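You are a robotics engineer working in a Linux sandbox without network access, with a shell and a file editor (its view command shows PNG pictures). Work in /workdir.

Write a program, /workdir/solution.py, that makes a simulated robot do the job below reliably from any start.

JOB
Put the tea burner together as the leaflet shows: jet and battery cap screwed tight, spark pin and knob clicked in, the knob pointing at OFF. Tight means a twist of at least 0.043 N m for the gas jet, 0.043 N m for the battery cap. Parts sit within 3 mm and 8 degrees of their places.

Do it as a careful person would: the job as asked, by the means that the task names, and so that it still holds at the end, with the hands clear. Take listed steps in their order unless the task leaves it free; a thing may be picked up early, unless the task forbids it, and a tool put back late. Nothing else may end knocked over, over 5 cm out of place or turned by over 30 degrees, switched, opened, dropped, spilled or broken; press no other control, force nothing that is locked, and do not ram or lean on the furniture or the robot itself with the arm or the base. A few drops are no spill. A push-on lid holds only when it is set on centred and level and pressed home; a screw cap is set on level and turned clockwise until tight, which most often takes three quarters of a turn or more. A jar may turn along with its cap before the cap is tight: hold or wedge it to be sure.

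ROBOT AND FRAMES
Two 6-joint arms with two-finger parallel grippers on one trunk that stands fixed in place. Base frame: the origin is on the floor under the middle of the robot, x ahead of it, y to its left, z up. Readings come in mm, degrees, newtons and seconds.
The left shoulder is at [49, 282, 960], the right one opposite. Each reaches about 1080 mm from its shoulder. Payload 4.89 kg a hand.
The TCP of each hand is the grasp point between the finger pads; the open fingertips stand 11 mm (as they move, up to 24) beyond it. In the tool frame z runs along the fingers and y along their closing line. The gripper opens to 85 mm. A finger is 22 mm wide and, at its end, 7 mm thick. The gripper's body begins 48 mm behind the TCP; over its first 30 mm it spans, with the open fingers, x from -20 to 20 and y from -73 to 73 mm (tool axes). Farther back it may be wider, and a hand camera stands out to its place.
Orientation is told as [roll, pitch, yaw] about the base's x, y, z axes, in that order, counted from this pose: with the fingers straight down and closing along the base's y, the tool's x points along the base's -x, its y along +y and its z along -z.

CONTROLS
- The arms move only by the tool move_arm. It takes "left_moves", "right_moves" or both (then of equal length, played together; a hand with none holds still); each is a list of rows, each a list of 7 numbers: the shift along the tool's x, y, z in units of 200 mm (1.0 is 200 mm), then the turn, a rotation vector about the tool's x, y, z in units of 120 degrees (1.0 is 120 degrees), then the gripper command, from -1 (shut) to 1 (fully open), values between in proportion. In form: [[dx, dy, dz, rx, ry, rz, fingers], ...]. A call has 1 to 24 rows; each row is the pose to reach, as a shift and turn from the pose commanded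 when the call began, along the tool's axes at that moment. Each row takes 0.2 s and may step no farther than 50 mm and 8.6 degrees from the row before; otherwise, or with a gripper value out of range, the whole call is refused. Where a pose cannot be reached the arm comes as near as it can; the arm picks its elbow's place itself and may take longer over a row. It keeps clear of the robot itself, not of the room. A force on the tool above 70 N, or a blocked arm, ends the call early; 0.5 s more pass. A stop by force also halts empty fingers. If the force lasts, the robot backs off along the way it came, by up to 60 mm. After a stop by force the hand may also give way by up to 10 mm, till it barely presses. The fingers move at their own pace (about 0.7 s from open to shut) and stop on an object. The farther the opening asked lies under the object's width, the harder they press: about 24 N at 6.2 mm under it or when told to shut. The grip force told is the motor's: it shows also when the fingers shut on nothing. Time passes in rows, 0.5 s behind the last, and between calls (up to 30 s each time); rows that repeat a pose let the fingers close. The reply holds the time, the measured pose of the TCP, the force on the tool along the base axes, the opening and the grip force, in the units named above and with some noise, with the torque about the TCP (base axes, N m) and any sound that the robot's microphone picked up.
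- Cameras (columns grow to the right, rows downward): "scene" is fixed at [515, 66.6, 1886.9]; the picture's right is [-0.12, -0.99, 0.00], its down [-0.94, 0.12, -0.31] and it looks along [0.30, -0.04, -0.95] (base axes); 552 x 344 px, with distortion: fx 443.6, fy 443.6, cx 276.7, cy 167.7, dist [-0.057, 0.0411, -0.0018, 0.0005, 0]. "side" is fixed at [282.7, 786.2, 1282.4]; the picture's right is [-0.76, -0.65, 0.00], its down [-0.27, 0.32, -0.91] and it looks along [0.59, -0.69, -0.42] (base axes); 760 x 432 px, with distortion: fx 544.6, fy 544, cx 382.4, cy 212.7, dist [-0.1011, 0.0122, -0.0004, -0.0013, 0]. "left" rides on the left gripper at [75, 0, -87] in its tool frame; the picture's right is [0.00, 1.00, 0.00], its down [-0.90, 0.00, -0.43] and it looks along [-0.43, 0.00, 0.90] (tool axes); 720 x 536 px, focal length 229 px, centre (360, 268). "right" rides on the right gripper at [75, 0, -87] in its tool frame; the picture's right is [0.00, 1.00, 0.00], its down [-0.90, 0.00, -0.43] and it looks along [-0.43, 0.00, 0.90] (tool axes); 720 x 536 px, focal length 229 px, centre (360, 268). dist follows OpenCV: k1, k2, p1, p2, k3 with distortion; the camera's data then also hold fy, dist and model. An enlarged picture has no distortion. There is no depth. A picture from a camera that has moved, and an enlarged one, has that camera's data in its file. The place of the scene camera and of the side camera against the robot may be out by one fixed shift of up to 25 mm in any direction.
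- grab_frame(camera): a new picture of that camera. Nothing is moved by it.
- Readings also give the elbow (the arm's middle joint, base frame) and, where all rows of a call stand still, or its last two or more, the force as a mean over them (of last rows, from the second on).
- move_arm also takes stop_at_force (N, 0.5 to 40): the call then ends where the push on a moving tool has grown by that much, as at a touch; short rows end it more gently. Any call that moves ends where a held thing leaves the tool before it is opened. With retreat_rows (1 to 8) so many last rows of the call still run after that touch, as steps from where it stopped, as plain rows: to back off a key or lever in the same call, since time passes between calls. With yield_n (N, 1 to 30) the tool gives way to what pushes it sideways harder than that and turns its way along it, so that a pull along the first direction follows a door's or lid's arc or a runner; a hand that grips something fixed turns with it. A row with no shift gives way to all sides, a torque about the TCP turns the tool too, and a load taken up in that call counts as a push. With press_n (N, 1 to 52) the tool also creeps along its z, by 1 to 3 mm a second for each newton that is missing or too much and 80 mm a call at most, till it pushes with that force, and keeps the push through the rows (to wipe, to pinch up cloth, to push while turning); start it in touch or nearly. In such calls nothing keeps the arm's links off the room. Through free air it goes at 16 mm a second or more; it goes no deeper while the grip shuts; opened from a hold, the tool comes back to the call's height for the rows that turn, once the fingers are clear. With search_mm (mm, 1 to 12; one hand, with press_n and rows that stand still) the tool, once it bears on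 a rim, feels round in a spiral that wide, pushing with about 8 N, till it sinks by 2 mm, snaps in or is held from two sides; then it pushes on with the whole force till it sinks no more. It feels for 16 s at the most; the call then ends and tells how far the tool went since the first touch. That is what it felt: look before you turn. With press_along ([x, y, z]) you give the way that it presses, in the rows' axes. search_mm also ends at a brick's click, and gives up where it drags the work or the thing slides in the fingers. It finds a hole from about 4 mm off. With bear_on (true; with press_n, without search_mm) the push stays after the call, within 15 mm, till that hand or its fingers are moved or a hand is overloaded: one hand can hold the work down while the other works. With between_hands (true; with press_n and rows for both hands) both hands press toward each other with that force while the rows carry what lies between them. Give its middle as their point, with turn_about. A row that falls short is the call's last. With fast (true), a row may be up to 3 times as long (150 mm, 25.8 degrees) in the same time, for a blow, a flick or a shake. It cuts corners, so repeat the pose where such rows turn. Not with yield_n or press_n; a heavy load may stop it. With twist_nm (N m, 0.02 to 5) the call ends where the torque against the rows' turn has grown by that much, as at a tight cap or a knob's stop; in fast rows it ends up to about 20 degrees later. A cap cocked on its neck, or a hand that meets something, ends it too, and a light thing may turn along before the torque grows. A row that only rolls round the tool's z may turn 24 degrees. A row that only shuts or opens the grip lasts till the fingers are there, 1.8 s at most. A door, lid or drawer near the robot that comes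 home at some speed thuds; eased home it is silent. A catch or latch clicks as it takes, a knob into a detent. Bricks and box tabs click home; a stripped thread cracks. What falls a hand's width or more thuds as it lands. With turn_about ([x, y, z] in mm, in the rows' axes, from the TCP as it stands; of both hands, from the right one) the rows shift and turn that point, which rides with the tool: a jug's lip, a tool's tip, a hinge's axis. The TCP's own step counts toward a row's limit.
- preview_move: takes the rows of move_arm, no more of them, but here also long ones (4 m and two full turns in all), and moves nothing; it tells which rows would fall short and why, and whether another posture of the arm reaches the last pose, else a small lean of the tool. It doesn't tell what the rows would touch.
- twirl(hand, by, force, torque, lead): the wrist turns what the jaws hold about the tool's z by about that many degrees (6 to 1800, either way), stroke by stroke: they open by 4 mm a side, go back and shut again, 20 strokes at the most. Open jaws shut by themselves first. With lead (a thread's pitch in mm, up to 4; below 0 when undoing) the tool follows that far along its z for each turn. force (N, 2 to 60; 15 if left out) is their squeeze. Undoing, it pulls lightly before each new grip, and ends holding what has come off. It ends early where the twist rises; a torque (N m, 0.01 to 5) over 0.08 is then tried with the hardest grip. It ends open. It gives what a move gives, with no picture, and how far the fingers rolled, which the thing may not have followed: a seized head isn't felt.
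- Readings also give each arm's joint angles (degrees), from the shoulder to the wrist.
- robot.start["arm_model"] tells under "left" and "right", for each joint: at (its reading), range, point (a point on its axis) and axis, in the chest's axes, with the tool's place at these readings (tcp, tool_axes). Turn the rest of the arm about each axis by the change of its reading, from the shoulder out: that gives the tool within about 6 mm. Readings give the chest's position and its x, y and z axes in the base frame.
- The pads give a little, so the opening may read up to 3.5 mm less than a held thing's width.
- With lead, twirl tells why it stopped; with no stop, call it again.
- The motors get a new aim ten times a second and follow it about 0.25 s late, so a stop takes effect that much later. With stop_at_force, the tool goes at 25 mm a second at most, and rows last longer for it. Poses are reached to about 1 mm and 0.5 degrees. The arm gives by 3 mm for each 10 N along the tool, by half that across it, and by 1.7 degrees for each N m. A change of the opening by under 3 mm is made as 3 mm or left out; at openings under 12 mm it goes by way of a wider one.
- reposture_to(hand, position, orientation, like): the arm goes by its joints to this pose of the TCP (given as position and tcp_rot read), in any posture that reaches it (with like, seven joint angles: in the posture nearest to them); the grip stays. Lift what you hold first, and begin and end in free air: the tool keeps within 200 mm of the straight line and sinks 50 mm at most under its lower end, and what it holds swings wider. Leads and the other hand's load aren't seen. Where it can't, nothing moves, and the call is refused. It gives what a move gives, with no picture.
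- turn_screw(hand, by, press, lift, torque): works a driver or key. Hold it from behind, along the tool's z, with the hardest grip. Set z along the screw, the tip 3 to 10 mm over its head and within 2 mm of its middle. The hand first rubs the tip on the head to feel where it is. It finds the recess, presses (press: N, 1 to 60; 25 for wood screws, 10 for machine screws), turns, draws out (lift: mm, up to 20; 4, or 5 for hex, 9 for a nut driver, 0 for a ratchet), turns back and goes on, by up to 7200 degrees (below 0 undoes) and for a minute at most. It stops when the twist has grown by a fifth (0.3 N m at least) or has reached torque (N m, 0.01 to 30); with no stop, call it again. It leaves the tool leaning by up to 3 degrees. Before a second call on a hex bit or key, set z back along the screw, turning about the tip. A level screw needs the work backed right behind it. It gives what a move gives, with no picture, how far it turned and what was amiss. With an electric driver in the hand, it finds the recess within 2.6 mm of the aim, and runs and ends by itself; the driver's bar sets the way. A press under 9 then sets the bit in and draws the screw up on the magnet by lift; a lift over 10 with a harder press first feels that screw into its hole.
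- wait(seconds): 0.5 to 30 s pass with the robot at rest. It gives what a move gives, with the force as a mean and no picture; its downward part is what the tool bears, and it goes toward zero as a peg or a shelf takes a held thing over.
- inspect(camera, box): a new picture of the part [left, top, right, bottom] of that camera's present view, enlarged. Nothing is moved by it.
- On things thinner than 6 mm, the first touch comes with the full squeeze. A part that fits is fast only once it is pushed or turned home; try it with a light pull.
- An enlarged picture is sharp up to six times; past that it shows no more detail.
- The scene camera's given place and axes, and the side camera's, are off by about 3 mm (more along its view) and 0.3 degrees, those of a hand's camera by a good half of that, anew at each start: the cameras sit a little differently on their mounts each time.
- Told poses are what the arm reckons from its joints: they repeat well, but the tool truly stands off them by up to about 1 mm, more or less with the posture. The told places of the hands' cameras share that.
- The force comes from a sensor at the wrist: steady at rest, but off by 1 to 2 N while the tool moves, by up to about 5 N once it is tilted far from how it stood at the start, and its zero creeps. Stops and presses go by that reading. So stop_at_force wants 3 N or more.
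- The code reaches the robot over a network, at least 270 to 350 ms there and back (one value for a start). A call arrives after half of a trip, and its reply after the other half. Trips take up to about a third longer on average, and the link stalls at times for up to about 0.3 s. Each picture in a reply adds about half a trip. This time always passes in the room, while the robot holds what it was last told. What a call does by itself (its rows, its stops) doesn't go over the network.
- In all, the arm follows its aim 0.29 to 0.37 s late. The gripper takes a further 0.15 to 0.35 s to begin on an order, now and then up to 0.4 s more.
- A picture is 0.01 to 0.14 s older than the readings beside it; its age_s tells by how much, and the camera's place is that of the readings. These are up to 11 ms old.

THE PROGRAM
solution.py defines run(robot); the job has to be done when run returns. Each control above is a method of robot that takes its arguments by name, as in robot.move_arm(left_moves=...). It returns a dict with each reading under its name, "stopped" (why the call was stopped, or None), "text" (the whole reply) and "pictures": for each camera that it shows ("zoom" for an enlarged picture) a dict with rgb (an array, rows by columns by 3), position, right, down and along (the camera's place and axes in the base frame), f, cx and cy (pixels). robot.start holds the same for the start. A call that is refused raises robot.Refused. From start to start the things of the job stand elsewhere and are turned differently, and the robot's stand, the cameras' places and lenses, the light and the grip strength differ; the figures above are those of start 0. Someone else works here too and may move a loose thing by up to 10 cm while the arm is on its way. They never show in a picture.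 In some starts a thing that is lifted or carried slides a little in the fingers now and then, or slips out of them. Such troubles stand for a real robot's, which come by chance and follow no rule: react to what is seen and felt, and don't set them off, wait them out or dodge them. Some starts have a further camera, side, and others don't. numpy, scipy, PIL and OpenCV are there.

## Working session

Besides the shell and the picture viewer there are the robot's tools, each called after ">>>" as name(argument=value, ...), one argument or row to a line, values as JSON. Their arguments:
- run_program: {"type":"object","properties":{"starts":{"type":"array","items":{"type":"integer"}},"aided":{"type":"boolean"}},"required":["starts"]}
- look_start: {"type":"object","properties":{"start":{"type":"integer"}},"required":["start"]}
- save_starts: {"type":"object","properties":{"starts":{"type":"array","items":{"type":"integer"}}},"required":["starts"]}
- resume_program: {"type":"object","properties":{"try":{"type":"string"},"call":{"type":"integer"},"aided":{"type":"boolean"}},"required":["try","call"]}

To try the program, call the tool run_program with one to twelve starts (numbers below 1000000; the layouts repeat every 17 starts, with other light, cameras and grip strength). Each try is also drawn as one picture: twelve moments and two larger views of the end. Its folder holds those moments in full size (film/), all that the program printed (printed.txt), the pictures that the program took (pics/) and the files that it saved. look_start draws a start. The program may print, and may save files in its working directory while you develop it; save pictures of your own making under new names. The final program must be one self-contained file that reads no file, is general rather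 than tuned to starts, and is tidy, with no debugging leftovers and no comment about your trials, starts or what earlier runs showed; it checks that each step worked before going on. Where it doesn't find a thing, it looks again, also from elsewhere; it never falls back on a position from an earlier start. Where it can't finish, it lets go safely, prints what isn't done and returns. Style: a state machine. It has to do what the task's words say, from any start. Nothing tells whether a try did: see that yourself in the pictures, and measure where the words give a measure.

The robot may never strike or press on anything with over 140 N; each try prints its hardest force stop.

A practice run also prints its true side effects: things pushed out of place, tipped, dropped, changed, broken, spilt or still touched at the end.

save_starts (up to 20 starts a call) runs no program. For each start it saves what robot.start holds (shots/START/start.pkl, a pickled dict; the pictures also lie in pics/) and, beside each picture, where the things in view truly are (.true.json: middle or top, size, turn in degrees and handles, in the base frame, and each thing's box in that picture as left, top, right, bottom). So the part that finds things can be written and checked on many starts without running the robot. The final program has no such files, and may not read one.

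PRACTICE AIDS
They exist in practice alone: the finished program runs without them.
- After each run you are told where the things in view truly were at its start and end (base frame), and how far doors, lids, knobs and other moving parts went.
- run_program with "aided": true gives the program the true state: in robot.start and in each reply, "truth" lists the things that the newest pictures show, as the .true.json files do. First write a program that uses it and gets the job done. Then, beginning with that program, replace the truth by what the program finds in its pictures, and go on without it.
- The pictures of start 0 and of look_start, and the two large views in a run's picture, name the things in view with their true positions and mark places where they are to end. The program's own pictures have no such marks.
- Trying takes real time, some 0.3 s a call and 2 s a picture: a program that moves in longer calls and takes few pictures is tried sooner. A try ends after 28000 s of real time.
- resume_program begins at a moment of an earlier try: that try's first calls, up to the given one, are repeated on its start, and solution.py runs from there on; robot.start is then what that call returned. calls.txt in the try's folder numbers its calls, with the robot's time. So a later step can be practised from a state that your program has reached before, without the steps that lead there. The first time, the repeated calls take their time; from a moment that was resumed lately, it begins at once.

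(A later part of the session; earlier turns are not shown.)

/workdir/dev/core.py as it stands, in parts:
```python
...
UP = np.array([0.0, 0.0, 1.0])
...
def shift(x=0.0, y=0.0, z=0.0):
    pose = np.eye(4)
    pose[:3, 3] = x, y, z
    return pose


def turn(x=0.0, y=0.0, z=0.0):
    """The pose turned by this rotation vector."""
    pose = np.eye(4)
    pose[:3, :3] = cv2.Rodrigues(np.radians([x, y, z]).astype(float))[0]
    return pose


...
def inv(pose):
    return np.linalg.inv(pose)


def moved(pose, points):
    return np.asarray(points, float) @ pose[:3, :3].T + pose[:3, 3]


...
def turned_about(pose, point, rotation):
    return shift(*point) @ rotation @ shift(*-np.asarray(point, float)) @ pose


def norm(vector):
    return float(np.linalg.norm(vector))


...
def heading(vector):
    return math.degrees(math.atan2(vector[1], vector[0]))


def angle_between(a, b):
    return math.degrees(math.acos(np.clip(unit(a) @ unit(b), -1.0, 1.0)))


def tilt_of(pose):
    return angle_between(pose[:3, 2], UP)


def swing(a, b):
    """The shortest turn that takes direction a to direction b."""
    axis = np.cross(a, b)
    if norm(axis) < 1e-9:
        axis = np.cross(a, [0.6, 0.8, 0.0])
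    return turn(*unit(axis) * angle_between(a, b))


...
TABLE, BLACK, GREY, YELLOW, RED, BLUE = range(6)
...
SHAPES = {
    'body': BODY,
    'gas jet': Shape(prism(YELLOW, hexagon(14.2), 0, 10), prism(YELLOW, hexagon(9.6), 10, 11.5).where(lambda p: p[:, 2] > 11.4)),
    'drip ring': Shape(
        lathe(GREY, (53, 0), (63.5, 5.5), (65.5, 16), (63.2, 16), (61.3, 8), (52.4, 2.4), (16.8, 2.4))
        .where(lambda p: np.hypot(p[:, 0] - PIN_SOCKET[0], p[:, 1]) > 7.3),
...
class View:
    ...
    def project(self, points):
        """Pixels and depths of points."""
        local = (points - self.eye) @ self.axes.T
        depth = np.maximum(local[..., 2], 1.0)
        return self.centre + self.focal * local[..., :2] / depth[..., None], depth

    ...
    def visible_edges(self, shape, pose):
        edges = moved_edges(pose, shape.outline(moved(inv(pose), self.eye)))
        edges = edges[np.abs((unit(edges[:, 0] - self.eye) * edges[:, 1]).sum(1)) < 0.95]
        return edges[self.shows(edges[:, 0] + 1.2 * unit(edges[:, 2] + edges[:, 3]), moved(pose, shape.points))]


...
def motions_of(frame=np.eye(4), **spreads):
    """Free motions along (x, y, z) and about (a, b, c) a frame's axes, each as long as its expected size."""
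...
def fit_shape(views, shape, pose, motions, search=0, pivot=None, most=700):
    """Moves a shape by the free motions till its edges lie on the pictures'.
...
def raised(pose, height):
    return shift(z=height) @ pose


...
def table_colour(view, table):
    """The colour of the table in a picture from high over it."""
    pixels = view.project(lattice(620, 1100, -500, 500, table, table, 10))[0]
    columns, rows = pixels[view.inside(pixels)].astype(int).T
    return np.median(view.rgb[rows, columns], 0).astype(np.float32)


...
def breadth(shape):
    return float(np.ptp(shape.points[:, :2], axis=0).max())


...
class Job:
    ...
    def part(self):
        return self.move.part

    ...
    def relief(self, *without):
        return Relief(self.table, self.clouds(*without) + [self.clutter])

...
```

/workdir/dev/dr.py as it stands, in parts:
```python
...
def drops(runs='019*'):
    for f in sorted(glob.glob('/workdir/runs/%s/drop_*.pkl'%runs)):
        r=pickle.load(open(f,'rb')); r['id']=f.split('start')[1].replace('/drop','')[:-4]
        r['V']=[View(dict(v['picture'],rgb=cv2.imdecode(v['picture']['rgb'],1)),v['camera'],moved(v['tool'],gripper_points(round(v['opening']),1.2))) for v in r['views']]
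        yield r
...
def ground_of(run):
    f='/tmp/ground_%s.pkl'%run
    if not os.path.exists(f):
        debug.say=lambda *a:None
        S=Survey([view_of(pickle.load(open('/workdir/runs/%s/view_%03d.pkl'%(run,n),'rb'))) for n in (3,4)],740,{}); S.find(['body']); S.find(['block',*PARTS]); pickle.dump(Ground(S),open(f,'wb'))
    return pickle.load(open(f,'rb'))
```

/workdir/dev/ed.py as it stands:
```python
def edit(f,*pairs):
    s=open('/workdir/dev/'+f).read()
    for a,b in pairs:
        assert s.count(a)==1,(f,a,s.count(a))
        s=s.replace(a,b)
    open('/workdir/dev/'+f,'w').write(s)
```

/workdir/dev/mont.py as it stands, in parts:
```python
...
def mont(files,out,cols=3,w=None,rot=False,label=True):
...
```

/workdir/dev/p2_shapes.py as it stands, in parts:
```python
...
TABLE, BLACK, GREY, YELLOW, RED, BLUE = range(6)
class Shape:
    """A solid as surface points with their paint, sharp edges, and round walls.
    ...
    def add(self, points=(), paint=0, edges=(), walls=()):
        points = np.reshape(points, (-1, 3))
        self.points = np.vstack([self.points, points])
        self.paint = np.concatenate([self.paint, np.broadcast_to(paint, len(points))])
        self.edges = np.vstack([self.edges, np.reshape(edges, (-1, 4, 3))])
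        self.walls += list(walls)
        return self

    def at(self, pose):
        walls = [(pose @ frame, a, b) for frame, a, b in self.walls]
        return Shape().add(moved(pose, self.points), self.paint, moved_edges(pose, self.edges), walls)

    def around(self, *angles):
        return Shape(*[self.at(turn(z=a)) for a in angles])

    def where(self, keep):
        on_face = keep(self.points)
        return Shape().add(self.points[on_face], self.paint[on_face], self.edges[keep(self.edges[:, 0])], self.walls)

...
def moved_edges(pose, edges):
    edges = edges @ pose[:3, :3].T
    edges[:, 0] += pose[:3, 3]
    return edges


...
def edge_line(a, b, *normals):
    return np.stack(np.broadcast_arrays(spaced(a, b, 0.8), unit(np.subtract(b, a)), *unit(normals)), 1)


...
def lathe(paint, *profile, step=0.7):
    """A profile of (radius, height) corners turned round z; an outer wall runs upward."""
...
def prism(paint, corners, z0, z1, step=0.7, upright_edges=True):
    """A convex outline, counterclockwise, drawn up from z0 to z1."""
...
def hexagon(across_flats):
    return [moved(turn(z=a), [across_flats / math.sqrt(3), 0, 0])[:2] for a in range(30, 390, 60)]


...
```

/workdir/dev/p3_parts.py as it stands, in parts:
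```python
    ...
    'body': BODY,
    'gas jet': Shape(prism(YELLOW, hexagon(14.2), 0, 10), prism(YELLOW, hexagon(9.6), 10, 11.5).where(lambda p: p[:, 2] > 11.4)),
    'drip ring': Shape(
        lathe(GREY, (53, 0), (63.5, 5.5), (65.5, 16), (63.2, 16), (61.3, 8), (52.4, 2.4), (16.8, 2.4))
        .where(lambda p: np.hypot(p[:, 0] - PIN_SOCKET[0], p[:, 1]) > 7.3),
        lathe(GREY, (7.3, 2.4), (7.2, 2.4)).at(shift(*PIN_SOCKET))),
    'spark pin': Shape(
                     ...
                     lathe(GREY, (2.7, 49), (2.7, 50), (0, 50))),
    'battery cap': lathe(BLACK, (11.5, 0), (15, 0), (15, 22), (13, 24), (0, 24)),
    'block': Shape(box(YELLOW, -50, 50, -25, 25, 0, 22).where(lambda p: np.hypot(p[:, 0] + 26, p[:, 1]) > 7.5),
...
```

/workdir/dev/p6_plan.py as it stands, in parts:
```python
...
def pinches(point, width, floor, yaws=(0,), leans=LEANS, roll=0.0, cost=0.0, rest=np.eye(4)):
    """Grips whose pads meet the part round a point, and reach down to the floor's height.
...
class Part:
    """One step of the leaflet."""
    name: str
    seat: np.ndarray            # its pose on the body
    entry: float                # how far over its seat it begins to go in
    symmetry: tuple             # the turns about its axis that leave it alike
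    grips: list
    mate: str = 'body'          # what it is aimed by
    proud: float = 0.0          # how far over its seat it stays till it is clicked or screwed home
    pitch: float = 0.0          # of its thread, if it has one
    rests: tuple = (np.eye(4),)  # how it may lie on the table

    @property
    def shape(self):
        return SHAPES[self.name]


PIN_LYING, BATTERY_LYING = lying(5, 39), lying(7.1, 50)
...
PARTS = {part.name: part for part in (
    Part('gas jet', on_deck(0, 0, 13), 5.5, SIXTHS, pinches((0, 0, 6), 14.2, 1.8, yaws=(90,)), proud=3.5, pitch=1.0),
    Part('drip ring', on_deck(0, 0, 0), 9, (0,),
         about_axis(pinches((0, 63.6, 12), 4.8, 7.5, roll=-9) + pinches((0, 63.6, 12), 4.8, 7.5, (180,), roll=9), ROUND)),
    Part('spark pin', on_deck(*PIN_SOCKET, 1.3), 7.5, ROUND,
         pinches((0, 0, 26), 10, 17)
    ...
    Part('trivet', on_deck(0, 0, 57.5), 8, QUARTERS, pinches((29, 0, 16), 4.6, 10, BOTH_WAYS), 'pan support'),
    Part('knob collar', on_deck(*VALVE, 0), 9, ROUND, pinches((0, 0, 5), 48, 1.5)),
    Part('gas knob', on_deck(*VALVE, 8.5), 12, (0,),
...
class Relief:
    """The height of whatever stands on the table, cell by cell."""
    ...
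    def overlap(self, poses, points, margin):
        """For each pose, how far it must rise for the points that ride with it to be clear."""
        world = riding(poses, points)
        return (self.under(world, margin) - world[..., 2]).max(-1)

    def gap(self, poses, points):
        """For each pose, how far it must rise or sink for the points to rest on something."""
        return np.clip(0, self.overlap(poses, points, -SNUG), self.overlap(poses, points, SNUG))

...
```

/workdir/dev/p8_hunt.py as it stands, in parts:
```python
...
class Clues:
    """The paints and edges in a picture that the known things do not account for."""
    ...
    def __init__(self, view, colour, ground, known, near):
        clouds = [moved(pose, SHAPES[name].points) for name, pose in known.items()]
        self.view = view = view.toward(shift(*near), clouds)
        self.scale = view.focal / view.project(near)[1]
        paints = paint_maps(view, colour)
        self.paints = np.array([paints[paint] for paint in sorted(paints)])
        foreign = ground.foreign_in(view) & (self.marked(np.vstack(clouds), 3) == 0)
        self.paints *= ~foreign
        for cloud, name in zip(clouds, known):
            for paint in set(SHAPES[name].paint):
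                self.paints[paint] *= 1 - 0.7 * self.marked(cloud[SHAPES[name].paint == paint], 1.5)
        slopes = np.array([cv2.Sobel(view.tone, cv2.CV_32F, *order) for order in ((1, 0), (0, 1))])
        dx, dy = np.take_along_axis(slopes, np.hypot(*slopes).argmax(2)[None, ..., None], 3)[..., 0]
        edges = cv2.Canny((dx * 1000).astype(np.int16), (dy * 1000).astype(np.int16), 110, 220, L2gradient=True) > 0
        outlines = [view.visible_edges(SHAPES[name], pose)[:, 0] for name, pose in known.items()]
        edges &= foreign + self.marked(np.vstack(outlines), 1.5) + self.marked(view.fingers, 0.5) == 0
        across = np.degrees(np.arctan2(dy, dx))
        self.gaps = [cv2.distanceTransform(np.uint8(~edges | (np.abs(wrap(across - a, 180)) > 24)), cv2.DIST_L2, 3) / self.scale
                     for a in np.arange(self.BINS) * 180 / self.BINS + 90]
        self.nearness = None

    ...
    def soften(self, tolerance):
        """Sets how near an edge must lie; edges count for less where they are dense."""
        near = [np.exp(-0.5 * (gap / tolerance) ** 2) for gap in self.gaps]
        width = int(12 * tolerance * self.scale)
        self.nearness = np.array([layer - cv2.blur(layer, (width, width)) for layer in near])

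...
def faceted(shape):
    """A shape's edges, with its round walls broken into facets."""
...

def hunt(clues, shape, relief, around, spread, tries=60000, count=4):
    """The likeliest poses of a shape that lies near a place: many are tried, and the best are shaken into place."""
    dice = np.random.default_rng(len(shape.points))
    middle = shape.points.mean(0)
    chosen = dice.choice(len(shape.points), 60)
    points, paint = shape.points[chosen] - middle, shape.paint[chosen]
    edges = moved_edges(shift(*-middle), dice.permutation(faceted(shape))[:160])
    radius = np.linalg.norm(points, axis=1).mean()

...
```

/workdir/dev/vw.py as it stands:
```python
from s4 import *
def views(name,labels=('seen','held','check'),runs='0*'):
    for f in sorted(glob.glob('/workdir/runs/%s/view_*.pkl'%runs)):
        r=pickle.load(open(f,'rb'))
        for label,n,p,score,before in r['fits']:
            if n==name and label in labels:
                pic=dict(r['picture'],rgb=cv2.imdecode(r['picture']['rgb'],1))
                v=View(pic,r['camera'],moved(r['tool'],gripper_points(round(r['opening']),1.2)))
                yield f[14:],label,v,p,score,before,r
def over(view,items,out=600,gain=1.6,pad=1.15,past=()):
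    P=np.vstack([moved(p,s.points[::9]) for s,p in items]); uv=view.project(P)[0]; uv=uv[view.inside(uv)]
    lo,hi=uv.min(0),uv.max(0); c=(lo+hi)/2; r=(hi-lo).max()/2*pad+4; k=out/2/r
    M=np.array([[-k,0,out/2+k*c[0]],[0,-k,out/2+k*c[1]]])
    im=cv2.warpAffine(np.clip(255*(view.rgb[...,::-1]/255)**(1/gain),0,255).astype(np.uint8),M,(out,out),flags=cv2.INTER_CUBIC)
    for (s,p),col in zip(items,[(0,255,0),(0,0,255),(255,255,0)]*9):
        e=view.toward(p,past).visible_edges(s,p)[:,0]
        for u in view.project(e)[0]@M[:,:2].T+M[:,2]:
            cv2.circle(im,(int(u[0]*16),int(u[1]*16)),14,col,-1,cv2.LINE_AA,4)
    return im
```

```bash
cd /workdir/dev && python - <<'E'
from ed import edit
edit('p8_hunt.py',('''        slopes = np.array([cv2.Sobel(view.tone, cv2.CV_32F, *order) for order in ((1, 0), (0, 1))])
''','''        grain = max(self.scale / 2, 1)
        tone = cv2.GaussianBlur(view.tone, (0, 0), grain - 0.7) * grain
        slopes = np.array([cv2.Sobel(tone, cv2.CV_32F, *order) for order in ((1, 0), (0, 1))])
'''))
E
cat > t19.py <<'E'
from dr import *
ims=[]
for r in drops():
    if r['id'] not in ('26_06','26_10','26_12','25_10'): continue
    t=r['truth']; name=r['name']; known={k:v for k,v in r['poses'].items() if k!=name}; G=ground_of('019_start'+r['id'][:2])
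    col=[table_colour(v,r['table']) for v in r['V'][:2]]; c=col[r['views'][2]['hand']=='right']; at=np.array(t['centre'])
    v=r['V'][2]
    if r['id']=='25_10': v=r['V'][0]; c=col[0]
    C=Clues(v,c,G,known,at); print(r['id'],C.scale,c,np.median(v.rgb.reshape(-1,3),0))
    im=np.clip(v.rgb[...,::-1]*1.5,0,255).astype(np.uint8); im[np.min(C.gaps,0)==0]=(0,255,0)
    ims+=[im[::-1,::-1].copy(),cv2.cvtColor(np.uint8(C.paints[BLACK]*255),cv2.COLOR_GRAY2BGR)[::-1,::-1].copy()]
mont(ims,'/tmp/m.jpg',4,480)
E
python t19.py
```

```text
25_10 0.8581232898351957 [126.  91.  81.] [124.  99.  90.]Traceback (most recent call last):
  File "/workdir/dev/t19.py", line 9, in <module>
    C=Clues(v,c,G,known,at); print(r['id'],C.scale,c,np.median(v.rgb.reshape(-1,3),0))
  File "/workdir/dev/core.py", line 1248, in __init__
    slopes = np.array([cv2.Sobel(tone, cv2.CV_32F, *order) for order in ((1, 0), (0, 1))])
                       ~~~~~~~~~^^^^^^^^^^^^^^^^^^^^^^^^^^
cv2.error: OpenCV(4.12.0) /io/opencv/modules/imgproc/src/filter.simd.hpp:3096: error: (-213:The function/feature is not implemented) Unsupported combination of buffer format (=22), and destination format (=21) in function 'getLinearColumnFilter'
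```

View /tmp/m.jpg

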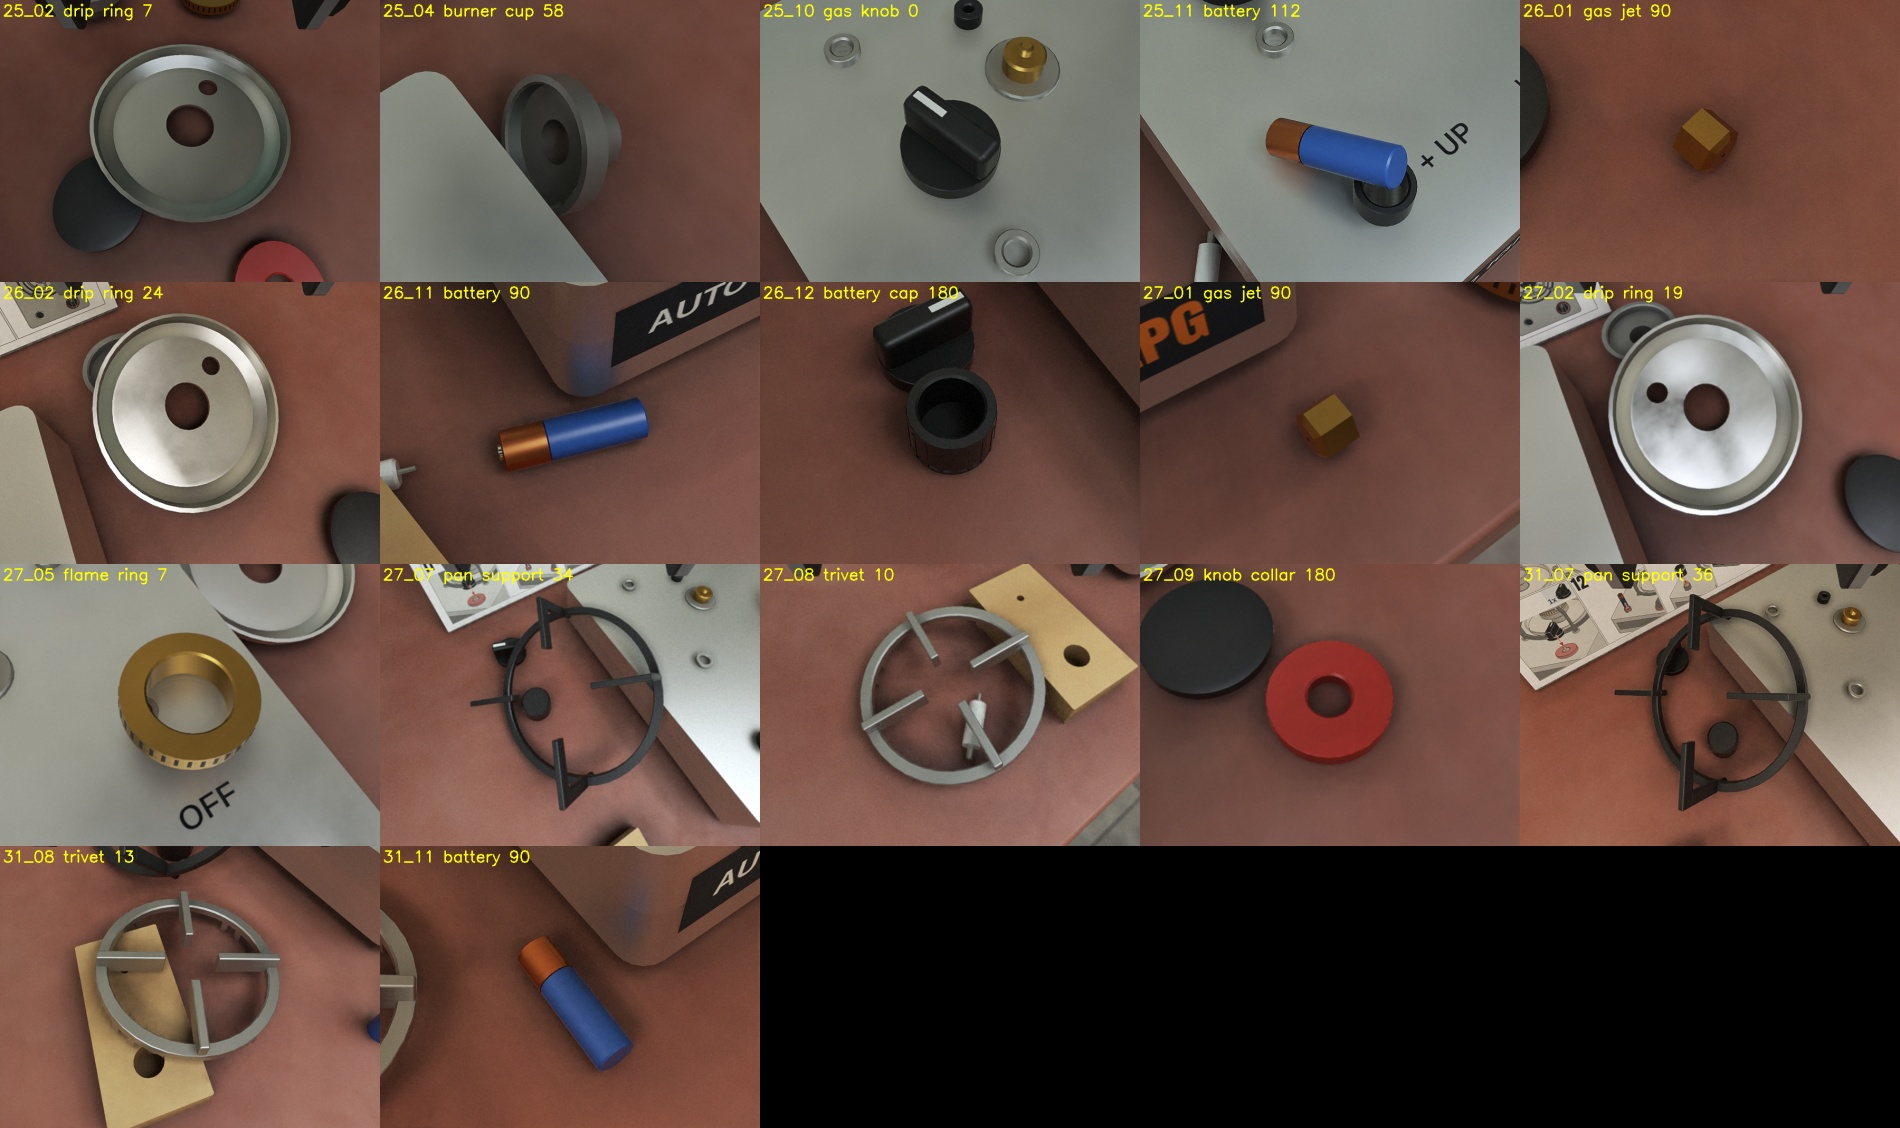

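```bash
cd /workdir/dev && sed -i 's/self.scale = view.focal \/ view.project(near)\[1\]/self.scale = float(view.focal \/ view.project(near)[1])/' p8_hunt.py && python t19.py
```

```text
25_10 0.8581232898351957 [126.  91.  81.] [124.  99.  90.]
26_06 4.743785237110766 [143.  93.  77.] [114.  72.  57.]
26_10 5.142755058242373 [116.  79.  68.] [96. 62. 51.]
26_12 5.5586341738100895 [132.  90.  78.] [95. 61. 51.]
```

View /tmp/m.jpg

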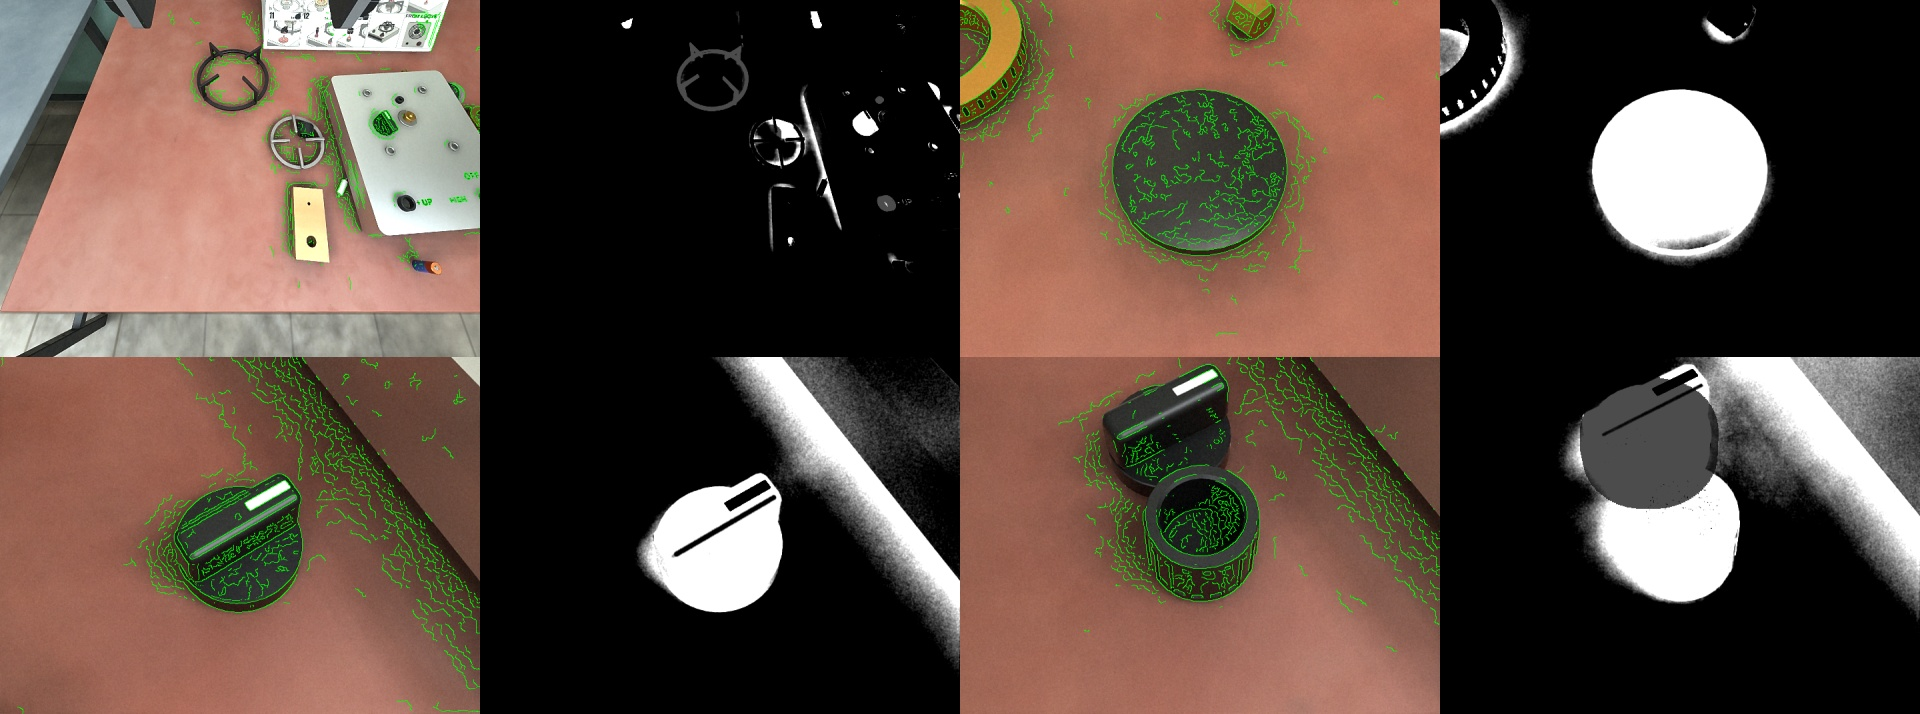

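```bash
cd /workdir/dev && python - <<'E'
from ed import edit
edit('p8_hunt.py',('''        tone = cv2.GaussianBlur(view.tone, (0, 0), grain - 0.7) * grain
''','''        tone = (cv2.GaussianBlur(view.tone, (0, 0), grain - 0.7) - cv2.GaussianBlur(view.tone, (0, 0), 3 * grain)) * grain
'''),("110, 220, L2","170, 340, L2"))
E
cat > t20.py <<'E'
from dr import *
ims=[]
for r in drops():
    if r['id'] not in ('26_01','27_01','25_01','26_12','27_09'): continue
    for v in r['V'][2:]:
        c=v.project(np.array(r['truth']['centre']))[0]; h=v.focal/v.project(np.array(r['truth']['centre']))[1]*breadth(SHAPES[r['name']])*.8
        im=cv2.getRectSubPix(v.rgb,(int(2*h),)*2,tuple(map(float,c)))[::-1,::-1,::-1]; ims.append(np.uint8(255*(im/255)**.5))
mont(ims,'/tmp/m.jpg',5,380)
E
python t20.py
```

```text
(no output)
```

View /tmp/m.jpg

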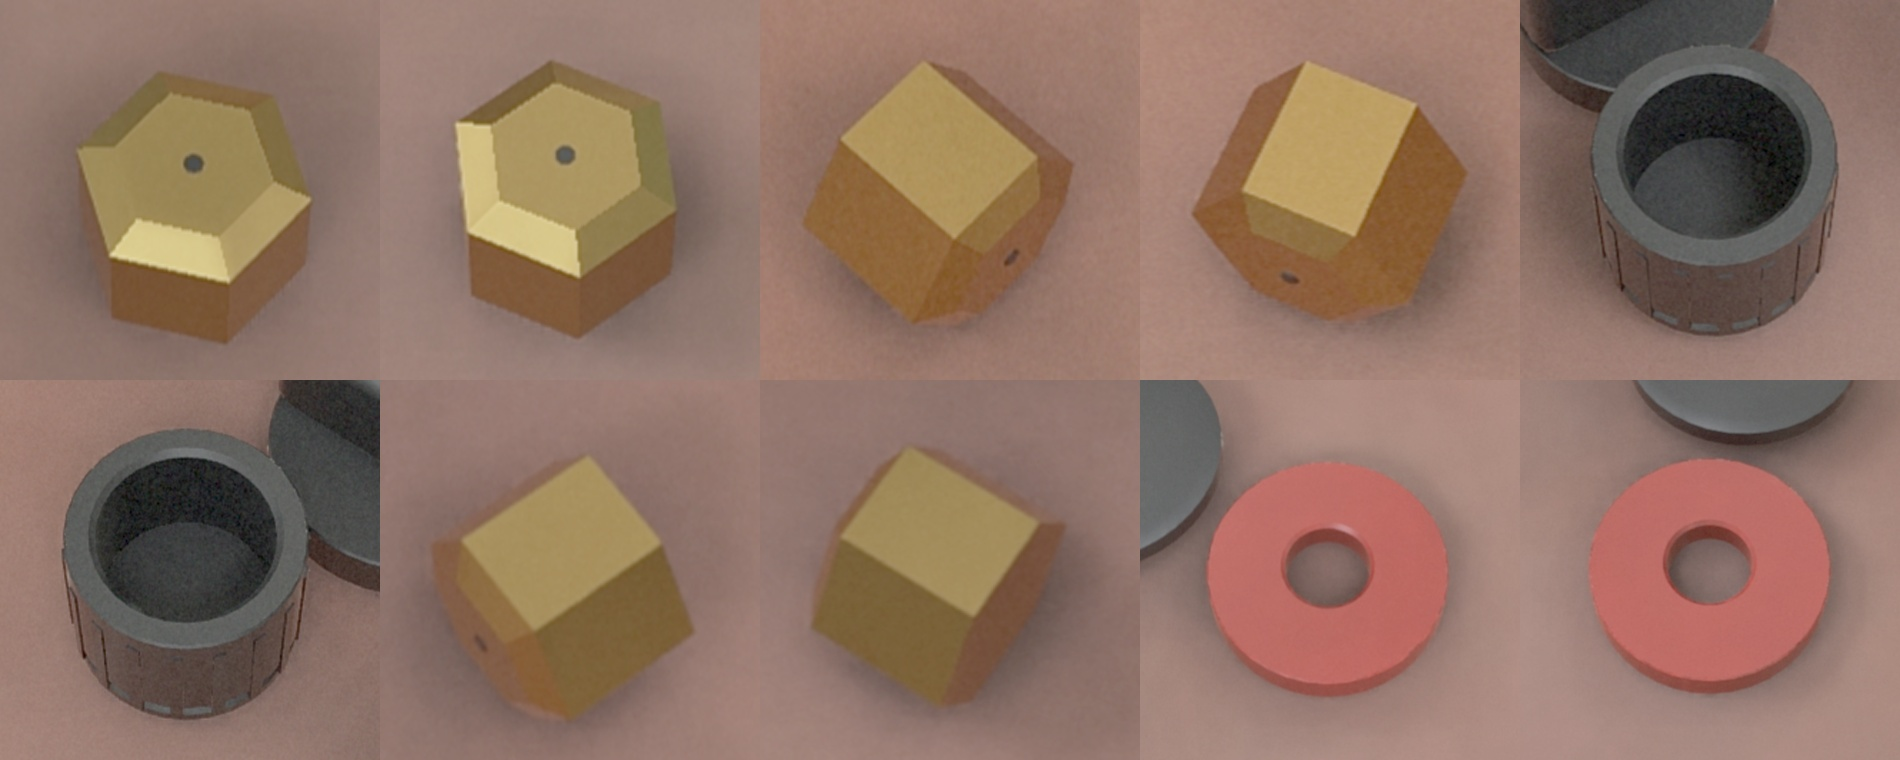

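```bash
cd /workdir/dev && python - <<'E'
from ed import edit
edit('p3_parts.py',
("""    'gas jet': Shape(prism(YELLOW, hexagon(14.2), 0, 10), prism(YELLOW, hexagon(9.6), 10, 11.5).where(lambda p: p[:, 2] > 11.4)),
""","""    'gas jet': Shape(
        prism(YELLOW, hexagon(14.2), 0, 10), prism(YELLOW, hexagon(9.6), 10, 11.5).where(lambda p: p[:, 2] > 11.4),
        Shape().add(edges=edge_line((7.1, 4.1, 10), (4.8, 2.8, 11.5), UP, UP)).around(*range(0, 360, 60)),
        lathe(BLACK, (0.7, 11.5), (0, 11.5))),
"""),
("lathe(BLACK, (11.5, 0), (15, 0), (15, 22), (13, 24), (0, 24))","lathe(BLACK, (0, 19), (11, 19), (11, 0.8), (11.8, 0), (15, 0), (15, 22), (13, 24), (0, 24))"))
s=open('p8_hunt.py').read()
a=s.index('def hunt(')
s=s[:a]+'''def hunt(clues, shape, relief, zones, dead_ends=()):
    """The likeliest poses of a shape: many are tried, and the best are shaken into place.

    A zone is a place, how far round it to try, and how many poses to try there.
    """
    dice = np.random.default_rng(len(dead_ends))
    chosen = dice.choice(len(shape.points), 60)
    points, paint = shape.points[chosen] - shape.middle, shape.paint[chosen]
    edges = moved_edges(shift(*-shape.middle), dice.permutation(faceted(shape))[:160])
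    radius = np.linalg.norm(points, axis=1).mean()

    def scores(poses):
        painted, seen, edged, outlined = sum(clue.weigh(poses, points, paint, edges) for clue in clues)
        fresh = np.prod([np.linalg.norm(poses[:, :2, 3] - place[:2], axis=1) > 30 for place in dead_ends], 0)
        return (0.25 + painted / (seen + 0.3)) * (0.1 + edged / (outlined + 0.3)) * fresh

    def best(poses, count, apart):
        poses = poses[np.argsort(-np.concatenate([scores(chunk) for chunk in np.array_split(poses, len(poses) // 3000 + 1)]))]
        kinds = np.rint(np.column_stack([poses[:, :3, 3], 1.5 * radius * poses[:, :3, 2]]) / apart)
        return poses[np.sort(np.unique(kinds, axis=0, return_index=True)[1])[:count]]

    places = np.vstack([dice.normal(place[:2], spread, (tries, 2)) for place, spread, tries in zones])
    angles = dice.uniform(0, [360, 180, 360], (len(places), 3))
    angles[::2, 1] = dice.normal(0, 18, len(angles[::2]))
    poses = np.tile(np.eye(4), (len(places), 1, 1))
    poses[:, :2, 3], poses[:, :3, :3] = places, Rotation.from_euler('zyz', angles, degrees=True).as_matrix()
    poses[:, 2, 3] = relief.overlap(poses, edges[:, 0], 0)
    for tolerance, kept in ((5, 1000), (3.5, 400), (2.5, 200), (1.8, 100), (1.2, 50), (0.8, 30)):
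        for clue in clues:
            clue.soften(max(tolerance * min(radius / 20, 1), 1 / clue.scale))
        for _ in range(3):
            poses = best(poses, kept, 2 * tolerance + 2)
            shaken = np.repeat(poses, 4000 // kept, 0)
            sizes = tolerance * dice.uniform(0.1, 1.2, (len(shaken), 1))
            turns = Rotation.from_rotvec(dice.normal(0, 1 / radius, (len(shaken), 3)) * sizes)
            shaken[:, :3, :3] = turns.as_matrix() @ shaken[:, :3, :3]
            shaken[:, :3, 3] += dice.normal(0, 1, (len(shaken), 3)) * sizes
            shaken[:, 2, 3] += relief.gap(shaken, edges[:, 0])
            poses = np.vstack([poses, shaken])
    return list(best(poses, 5, radius) @ shift(*-shape.middle))


def levelled(part, pose, relief):
    """A pose made exact where it is close to one in which the part rests on a flat top."""
    shape = part.shape
    for rest in (np.eye(4), *part.rests):
        level = turn(z=heading(pose[:3, 2])) @ rest
        if math.radians(angle_between(pose[:3, 2], level[:3, 2])) * breadth(shape.at(rest)) < 5:
            pose = turned_about(pose, moved(pose, shape.middle), swing(pose[:3, 2], level[:3, 2]))
    rise = relief.overlap(pose, shape.points, 0)
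    return raised(pose, rise) if abs(rise) < 3 else pose


def make_out(clues, part, relief, lead):
    """How a part lies near a first guess, and how well pictures from close by bear that out."""
    shape, views, found = part.shape, [clue.view for clue in clues], []

    def weigh(pose):
        pose, score = fit_shape(views, shape, pose, motions_of(x=2, y=2, z=2, a=5, b=5, c=5), 3)
        length = sum(len(view.visible_edges(shape, pose)) for view in views)
        upright = tilt_of(pose) < 45
        if tilt_of(pose) < 90 or not part.reversible:
            found.append(((score - 0.3) * length * (1.15 if upright else 1.0), score, pose))

    for pose in (lead, *hunt(clues, shape, relief, [(moved(lead, shape.middle), 10, 20000)])):
        weigh(pose)
        weigh(turned_about(pose, moved(pose, shape.middle), pose @ turn(x=180) @ inv(pose) @ shift(*(pose - pose @ turn(x=180) @ inv(pose) @ np.eye(4))[:3, 3] * 0)))
    _, score, pose = max(found, key=lambda entry: entry[0], default=(0.0, 0.0, lead))
    return levelled(part, pose, relief), score
'''
s=s.replace('''        weigh(turned_about(pose, moved(pose, shape.middle), pose @ turn(x=180) @ inv(pose) @ shift(*(pose - pose @ turn(x=180) @ inv(pose) @ np.eye(4))[:3, 3] * 0)))
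''','''        weigh(pose @ turned_about(np.eye(4), shape.middle, turn(x=180)))
''')
open('p8_hunt.py','w').write(s)
edit('p2_shapes.py',('''    def at(self, pose):''','''    @property
    def middle(self):
        return (self.points.min(0) + self.points.max(0)) / 2

    def at(self, pose):'''))
edit('p6_plan.py',
('''    rests: tuple = (np.eye(4),)  # how it may lie on the table
''','''    rests: tuple = (np.eye(4),)  # how it may lie on the table
    reversible: bool = False    # whether it is alike either way up
'''),
("pinches((0, 0, 5), 48, 1.5)),","pinches((0, 0, 5), 48, 1.5), reversible=True),"))
E
cat > t18.py <<'E'
from dr import *
sel=sys.argv[1:]
for r in drops():
    if len(r['V'])<4 or (sel and not any(r['id'].startswith(s) or s in r['name'] for s in sel)): continue
    t=r['truth']; name=r['name']; S=SHAPES[name]; known={k:v for k,v in r['poses'].items() if k!=name}
    G=ground_of('019_start'+r['id'][:2]); rel=Relief(r['table'],[moved(p,SHAPES[n].points) for n,p in known.items()])
    col=[table_colour(v,r['table']) for v in r['V'][:2]]; t0=time.time()
    at=(r['tool']@r['held'])[:3,3]
    C=[Clues(v,c,G,known,np.array([*at[:2],r['table']+30])) for v,c in zip(r['V'],col)]
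    lead=hunt(C,S,rel,[(at,90,60000)])[0]; e1=norm(moved(lead,S.middle)-t['centre'])
    if e1>20: lead=shift(*np.array(t['centre'])-S.middle+5)
    c=col[r['views'][2]['hand']=='right']
    p,s=make_out([Clues(v,c,G,known,moved(lead,S.middle)) for v in r['V'][2:]],PARTS[name],rel,lead)
    print(r['id'],'%-12s'%name,'t%3d'%t['tilt'],'| lead %3d | %4.1f/%3d %.2f'%(e1,norm(moved(p,S.middle)-t['centre']),tilt_of(p),s),'%.0fs'%(time.time()-t0),flush=True)
    cv2.imwrite('/tmp/h_%s.jpg'%r['id'],over(r['V'][2],[(S,p)],380)); pickle.dump(p,open('/tmp/h_%s.pkl'%r['id'],'wb'))
E
sh build.sh; export OMP_NUM_THREADS=1; (python t18.py 25 26 > /tmp/a.txt 2>&1 & sleep 3; python t18.py 27 31 > /tmp/b.txt 2>&1; wait) > /dev/null 2>&1 &
sleep 60; cat /tmp/a.txt /tmp/b.txt
```

```text
25_01 gas jet      t  0 | lead   1 |  1.0/  0 0.75 19s
25_02 drip ring    t  7 | lead  39 |  0.6/  6 0.56 19s
25_03 spark pin    t 90 | lead   2 |  1.5/ 90 0.76 18s
27_01 gas jet      t 90 | lead   2 |  1.5/ 92 0.56 19s
27_02 drip ring    t 19 | lead  34 |  1.7/ 18 0.64 20s
```

```bash
cd /workdir/runs; grep -h TIGHT 01[3-7]*/log.txt | awk '{print $4,$5,$6,$7}' | sort | tr '\n' ';'; echo; grep -h "CHECK" 017*/log.txt | python -c "
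import sys,re,collections,numpy as np
D=collections.defaultdict(list)
for l in sys.stdin:
    m=re.search(r'CHECK (.*?) \[.*tilt ([\d.]+)\] ([\d.]+) moved (\[.*?\]) turn (\[.*?\])',l); mv=eval(m[4]); t=eval(m[5])
    D[m[1]].append((float(m[3]),np.hypot(*mv[:2]),abs(mv[2]),float(m[2]),abs(t[2])))
for k,v in D.items(): v=np.array(v); print('%-12s score min %.2f | xy %.1f z %.1f tilt %.1f yaw %.1f'%(k,v[:,0].min(),*v[:,1:].max(0)))
"; sleep 330; cat /tmp/a.txt /tmp/b.txt
```

```text
battery cap 722.03 -0.59;battery cap 722.99 -0.94;battery cap 723.51 -0.59;battery cap 723.70 -0.10;battery cap 727.74 -0.53;battery cap 739.95 -0.26;gas jet 1081.60 -0.28;gas jet 1081.79 -1.56;gas jet 1081.94 0.02;gas jet 1082.35 0.01;gas jet 1082.36 -0.03;gas jet 1082.79 0.53;gas jet 1082.82 0.24;gas jet 1082.99 0.21;
gas jet      score min 0.80 | xy 1.5 z 1.1 tilt 1.6 yaw 3.0
drip ring    score min 0.31 | xy 2.3 z 1.5 tilt 2.2 yaw 1.2
spark pin    score min 0.53 | xy 2.2 z 1.3 tilt 3.4 yaw 0.0
burner cup   score min 0.62 | xy 0.8 z 0.9 tilt 0.3 yaw 0.0
flame ring   score min 0.80 | xy 0.9 z 0.4 tilt 0.5 yaw 0.0
burner cap   score min 0.83 | xy 0.7 z 0.7 tilt 0.3 yaw 0.0
pan support  score min 0.56 | xy 1.0 z 1.2 tilt 0.8 yaw 0.1
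trivet       score min 0.60 | xy 0.9 z 1.0 tilt 1.2 yaw 0.4
knob collar  score min 0.86 | xy 0.9 z 0.9 tilt 0.3 yaw 0.0
gas knob     score min 0.73 | xy 1.3 z 1.7 tilt 2.9 yaw 3.7
battery      score min 0.89 | xy 1.9 z 0.6 tilt 1.9 yaw 0.0
battery cap  score min 0.78 | xy 1.2 z 1.8 tilt 1.5 yaw 0.0
25_01 gas jet      t  0 | lead   1 |  1.0/  0 0.75 19s
25_02 drip ring    t  7 | lead  39 |  0.6/  6 0.56 19s
25_03 spark pin    t 90 | lead   2 |  1.5/ 90 0.76 18s
25_04 burner cup   t 58 | lead   3 |  0.8/ 58 0.65 19s
25_05 flame ring   t  0 | lead   1 |  0.6/  0 0.78 20s
25_07 pan support  t  0 | lead   3 |  1.3/  0 0.58 20s
25_08 trivet       t  0 | lead   4 |  1.3/  0 0.58 19s
25_09 knob collar  t  0 | lead   1 |  1.0/  0 0.76 19s
25_10 gas knob     t  0 | lead   3 |  1.0/  0 0.83 20s
25_11 battery      t112 | lead   1 |  0.6/113 0.81 20s
26_01 gas jet      t 90 | lead   1 |  0.5/ 89 0.68 19s
26_02 drip ring    t 24 | lead  24 |  1.3/ 24 0.67 19s
26_03 spark pin    t 90 | lead  18 |  1.6/ 89 0.66 18s
26_05 flame ring   t  0 | lead  10 |  0.8/  0 0.82 18s
26_06 burner cap   t  0 | lead   2 |  0.8/  0 0.90 18s
26_07 pan support  t  0 | lead   3 |  1.1/  0 0.55 17s
26_08 trivet       t  0 | lead   9 |  0.5/  0 0.52 18s
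26_09 knob collar  t  0 | lead   3 |  0.9/  0 0.80 19s
26_10 gas knob     t  0 | lead   9 |  0.9/  0 0.61 19s
26_11 battery      t 90 | lead   3 |  0.9/ 89 0.72 18s
26_12 battery cap  t180 | lead   3 |  0.7/179 0.76 18s
27_01 gas jet      t 90 | lead   2 |  1.5/ 92 0.56 19s
27_02 drip ring    t 19 | lead  34 |  1.7/ 18 0.64 20s
27_03 spark pin    t 90 | lead  16 |  0.6/ 90 0.80 19s
27_05 flame ring   t  7 | lead   1 |  1.1/  7 0.81 19s
27_06 burner cap   t  0 | lead   3 |  1.3/  0 0.82 20s
27_07 pan support  t 34 | lead   0 |  1.2/ 32 0.46 20s
27_08 trivet       t 10 | lead  10 |  0.8/  9 0.51 19s
27_09 knob collar  t180 | lead   5 |  0.7/  0 0.78 19s
31_01 gas jet      t  0 | lead   2 |  1.1/  0 0.80 20s
31_02 drip ring    t  0 | lead  25 |  1.0/  0 0.80 19s
31_03 spark pin    t 90 | lead   4 |  0.7/ 90 0.84 20s
31_04 burner cup   t  0 | lead   5 |  0.3/  0 0.74 20s
31_05 flame ring   t  0 | lead   6 |  0.8/  0 0.83 19s
31_06 burner cap   t  0 | lead   6 |  0.9/  0 0.88 18s
31_07 pan support  t 36 | lead   2 |  1.2/ 35 0.48 19s
31_08 trivet       t 13 | lead   4 |  0.6/ 12 0.53 18s
31_09 knob collar  t  0 | lead   1 |  0.7/  0 0.76 19s
31_11 battery      t 90 | lead   2 |  0.5/ 89 0.70 18s
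```

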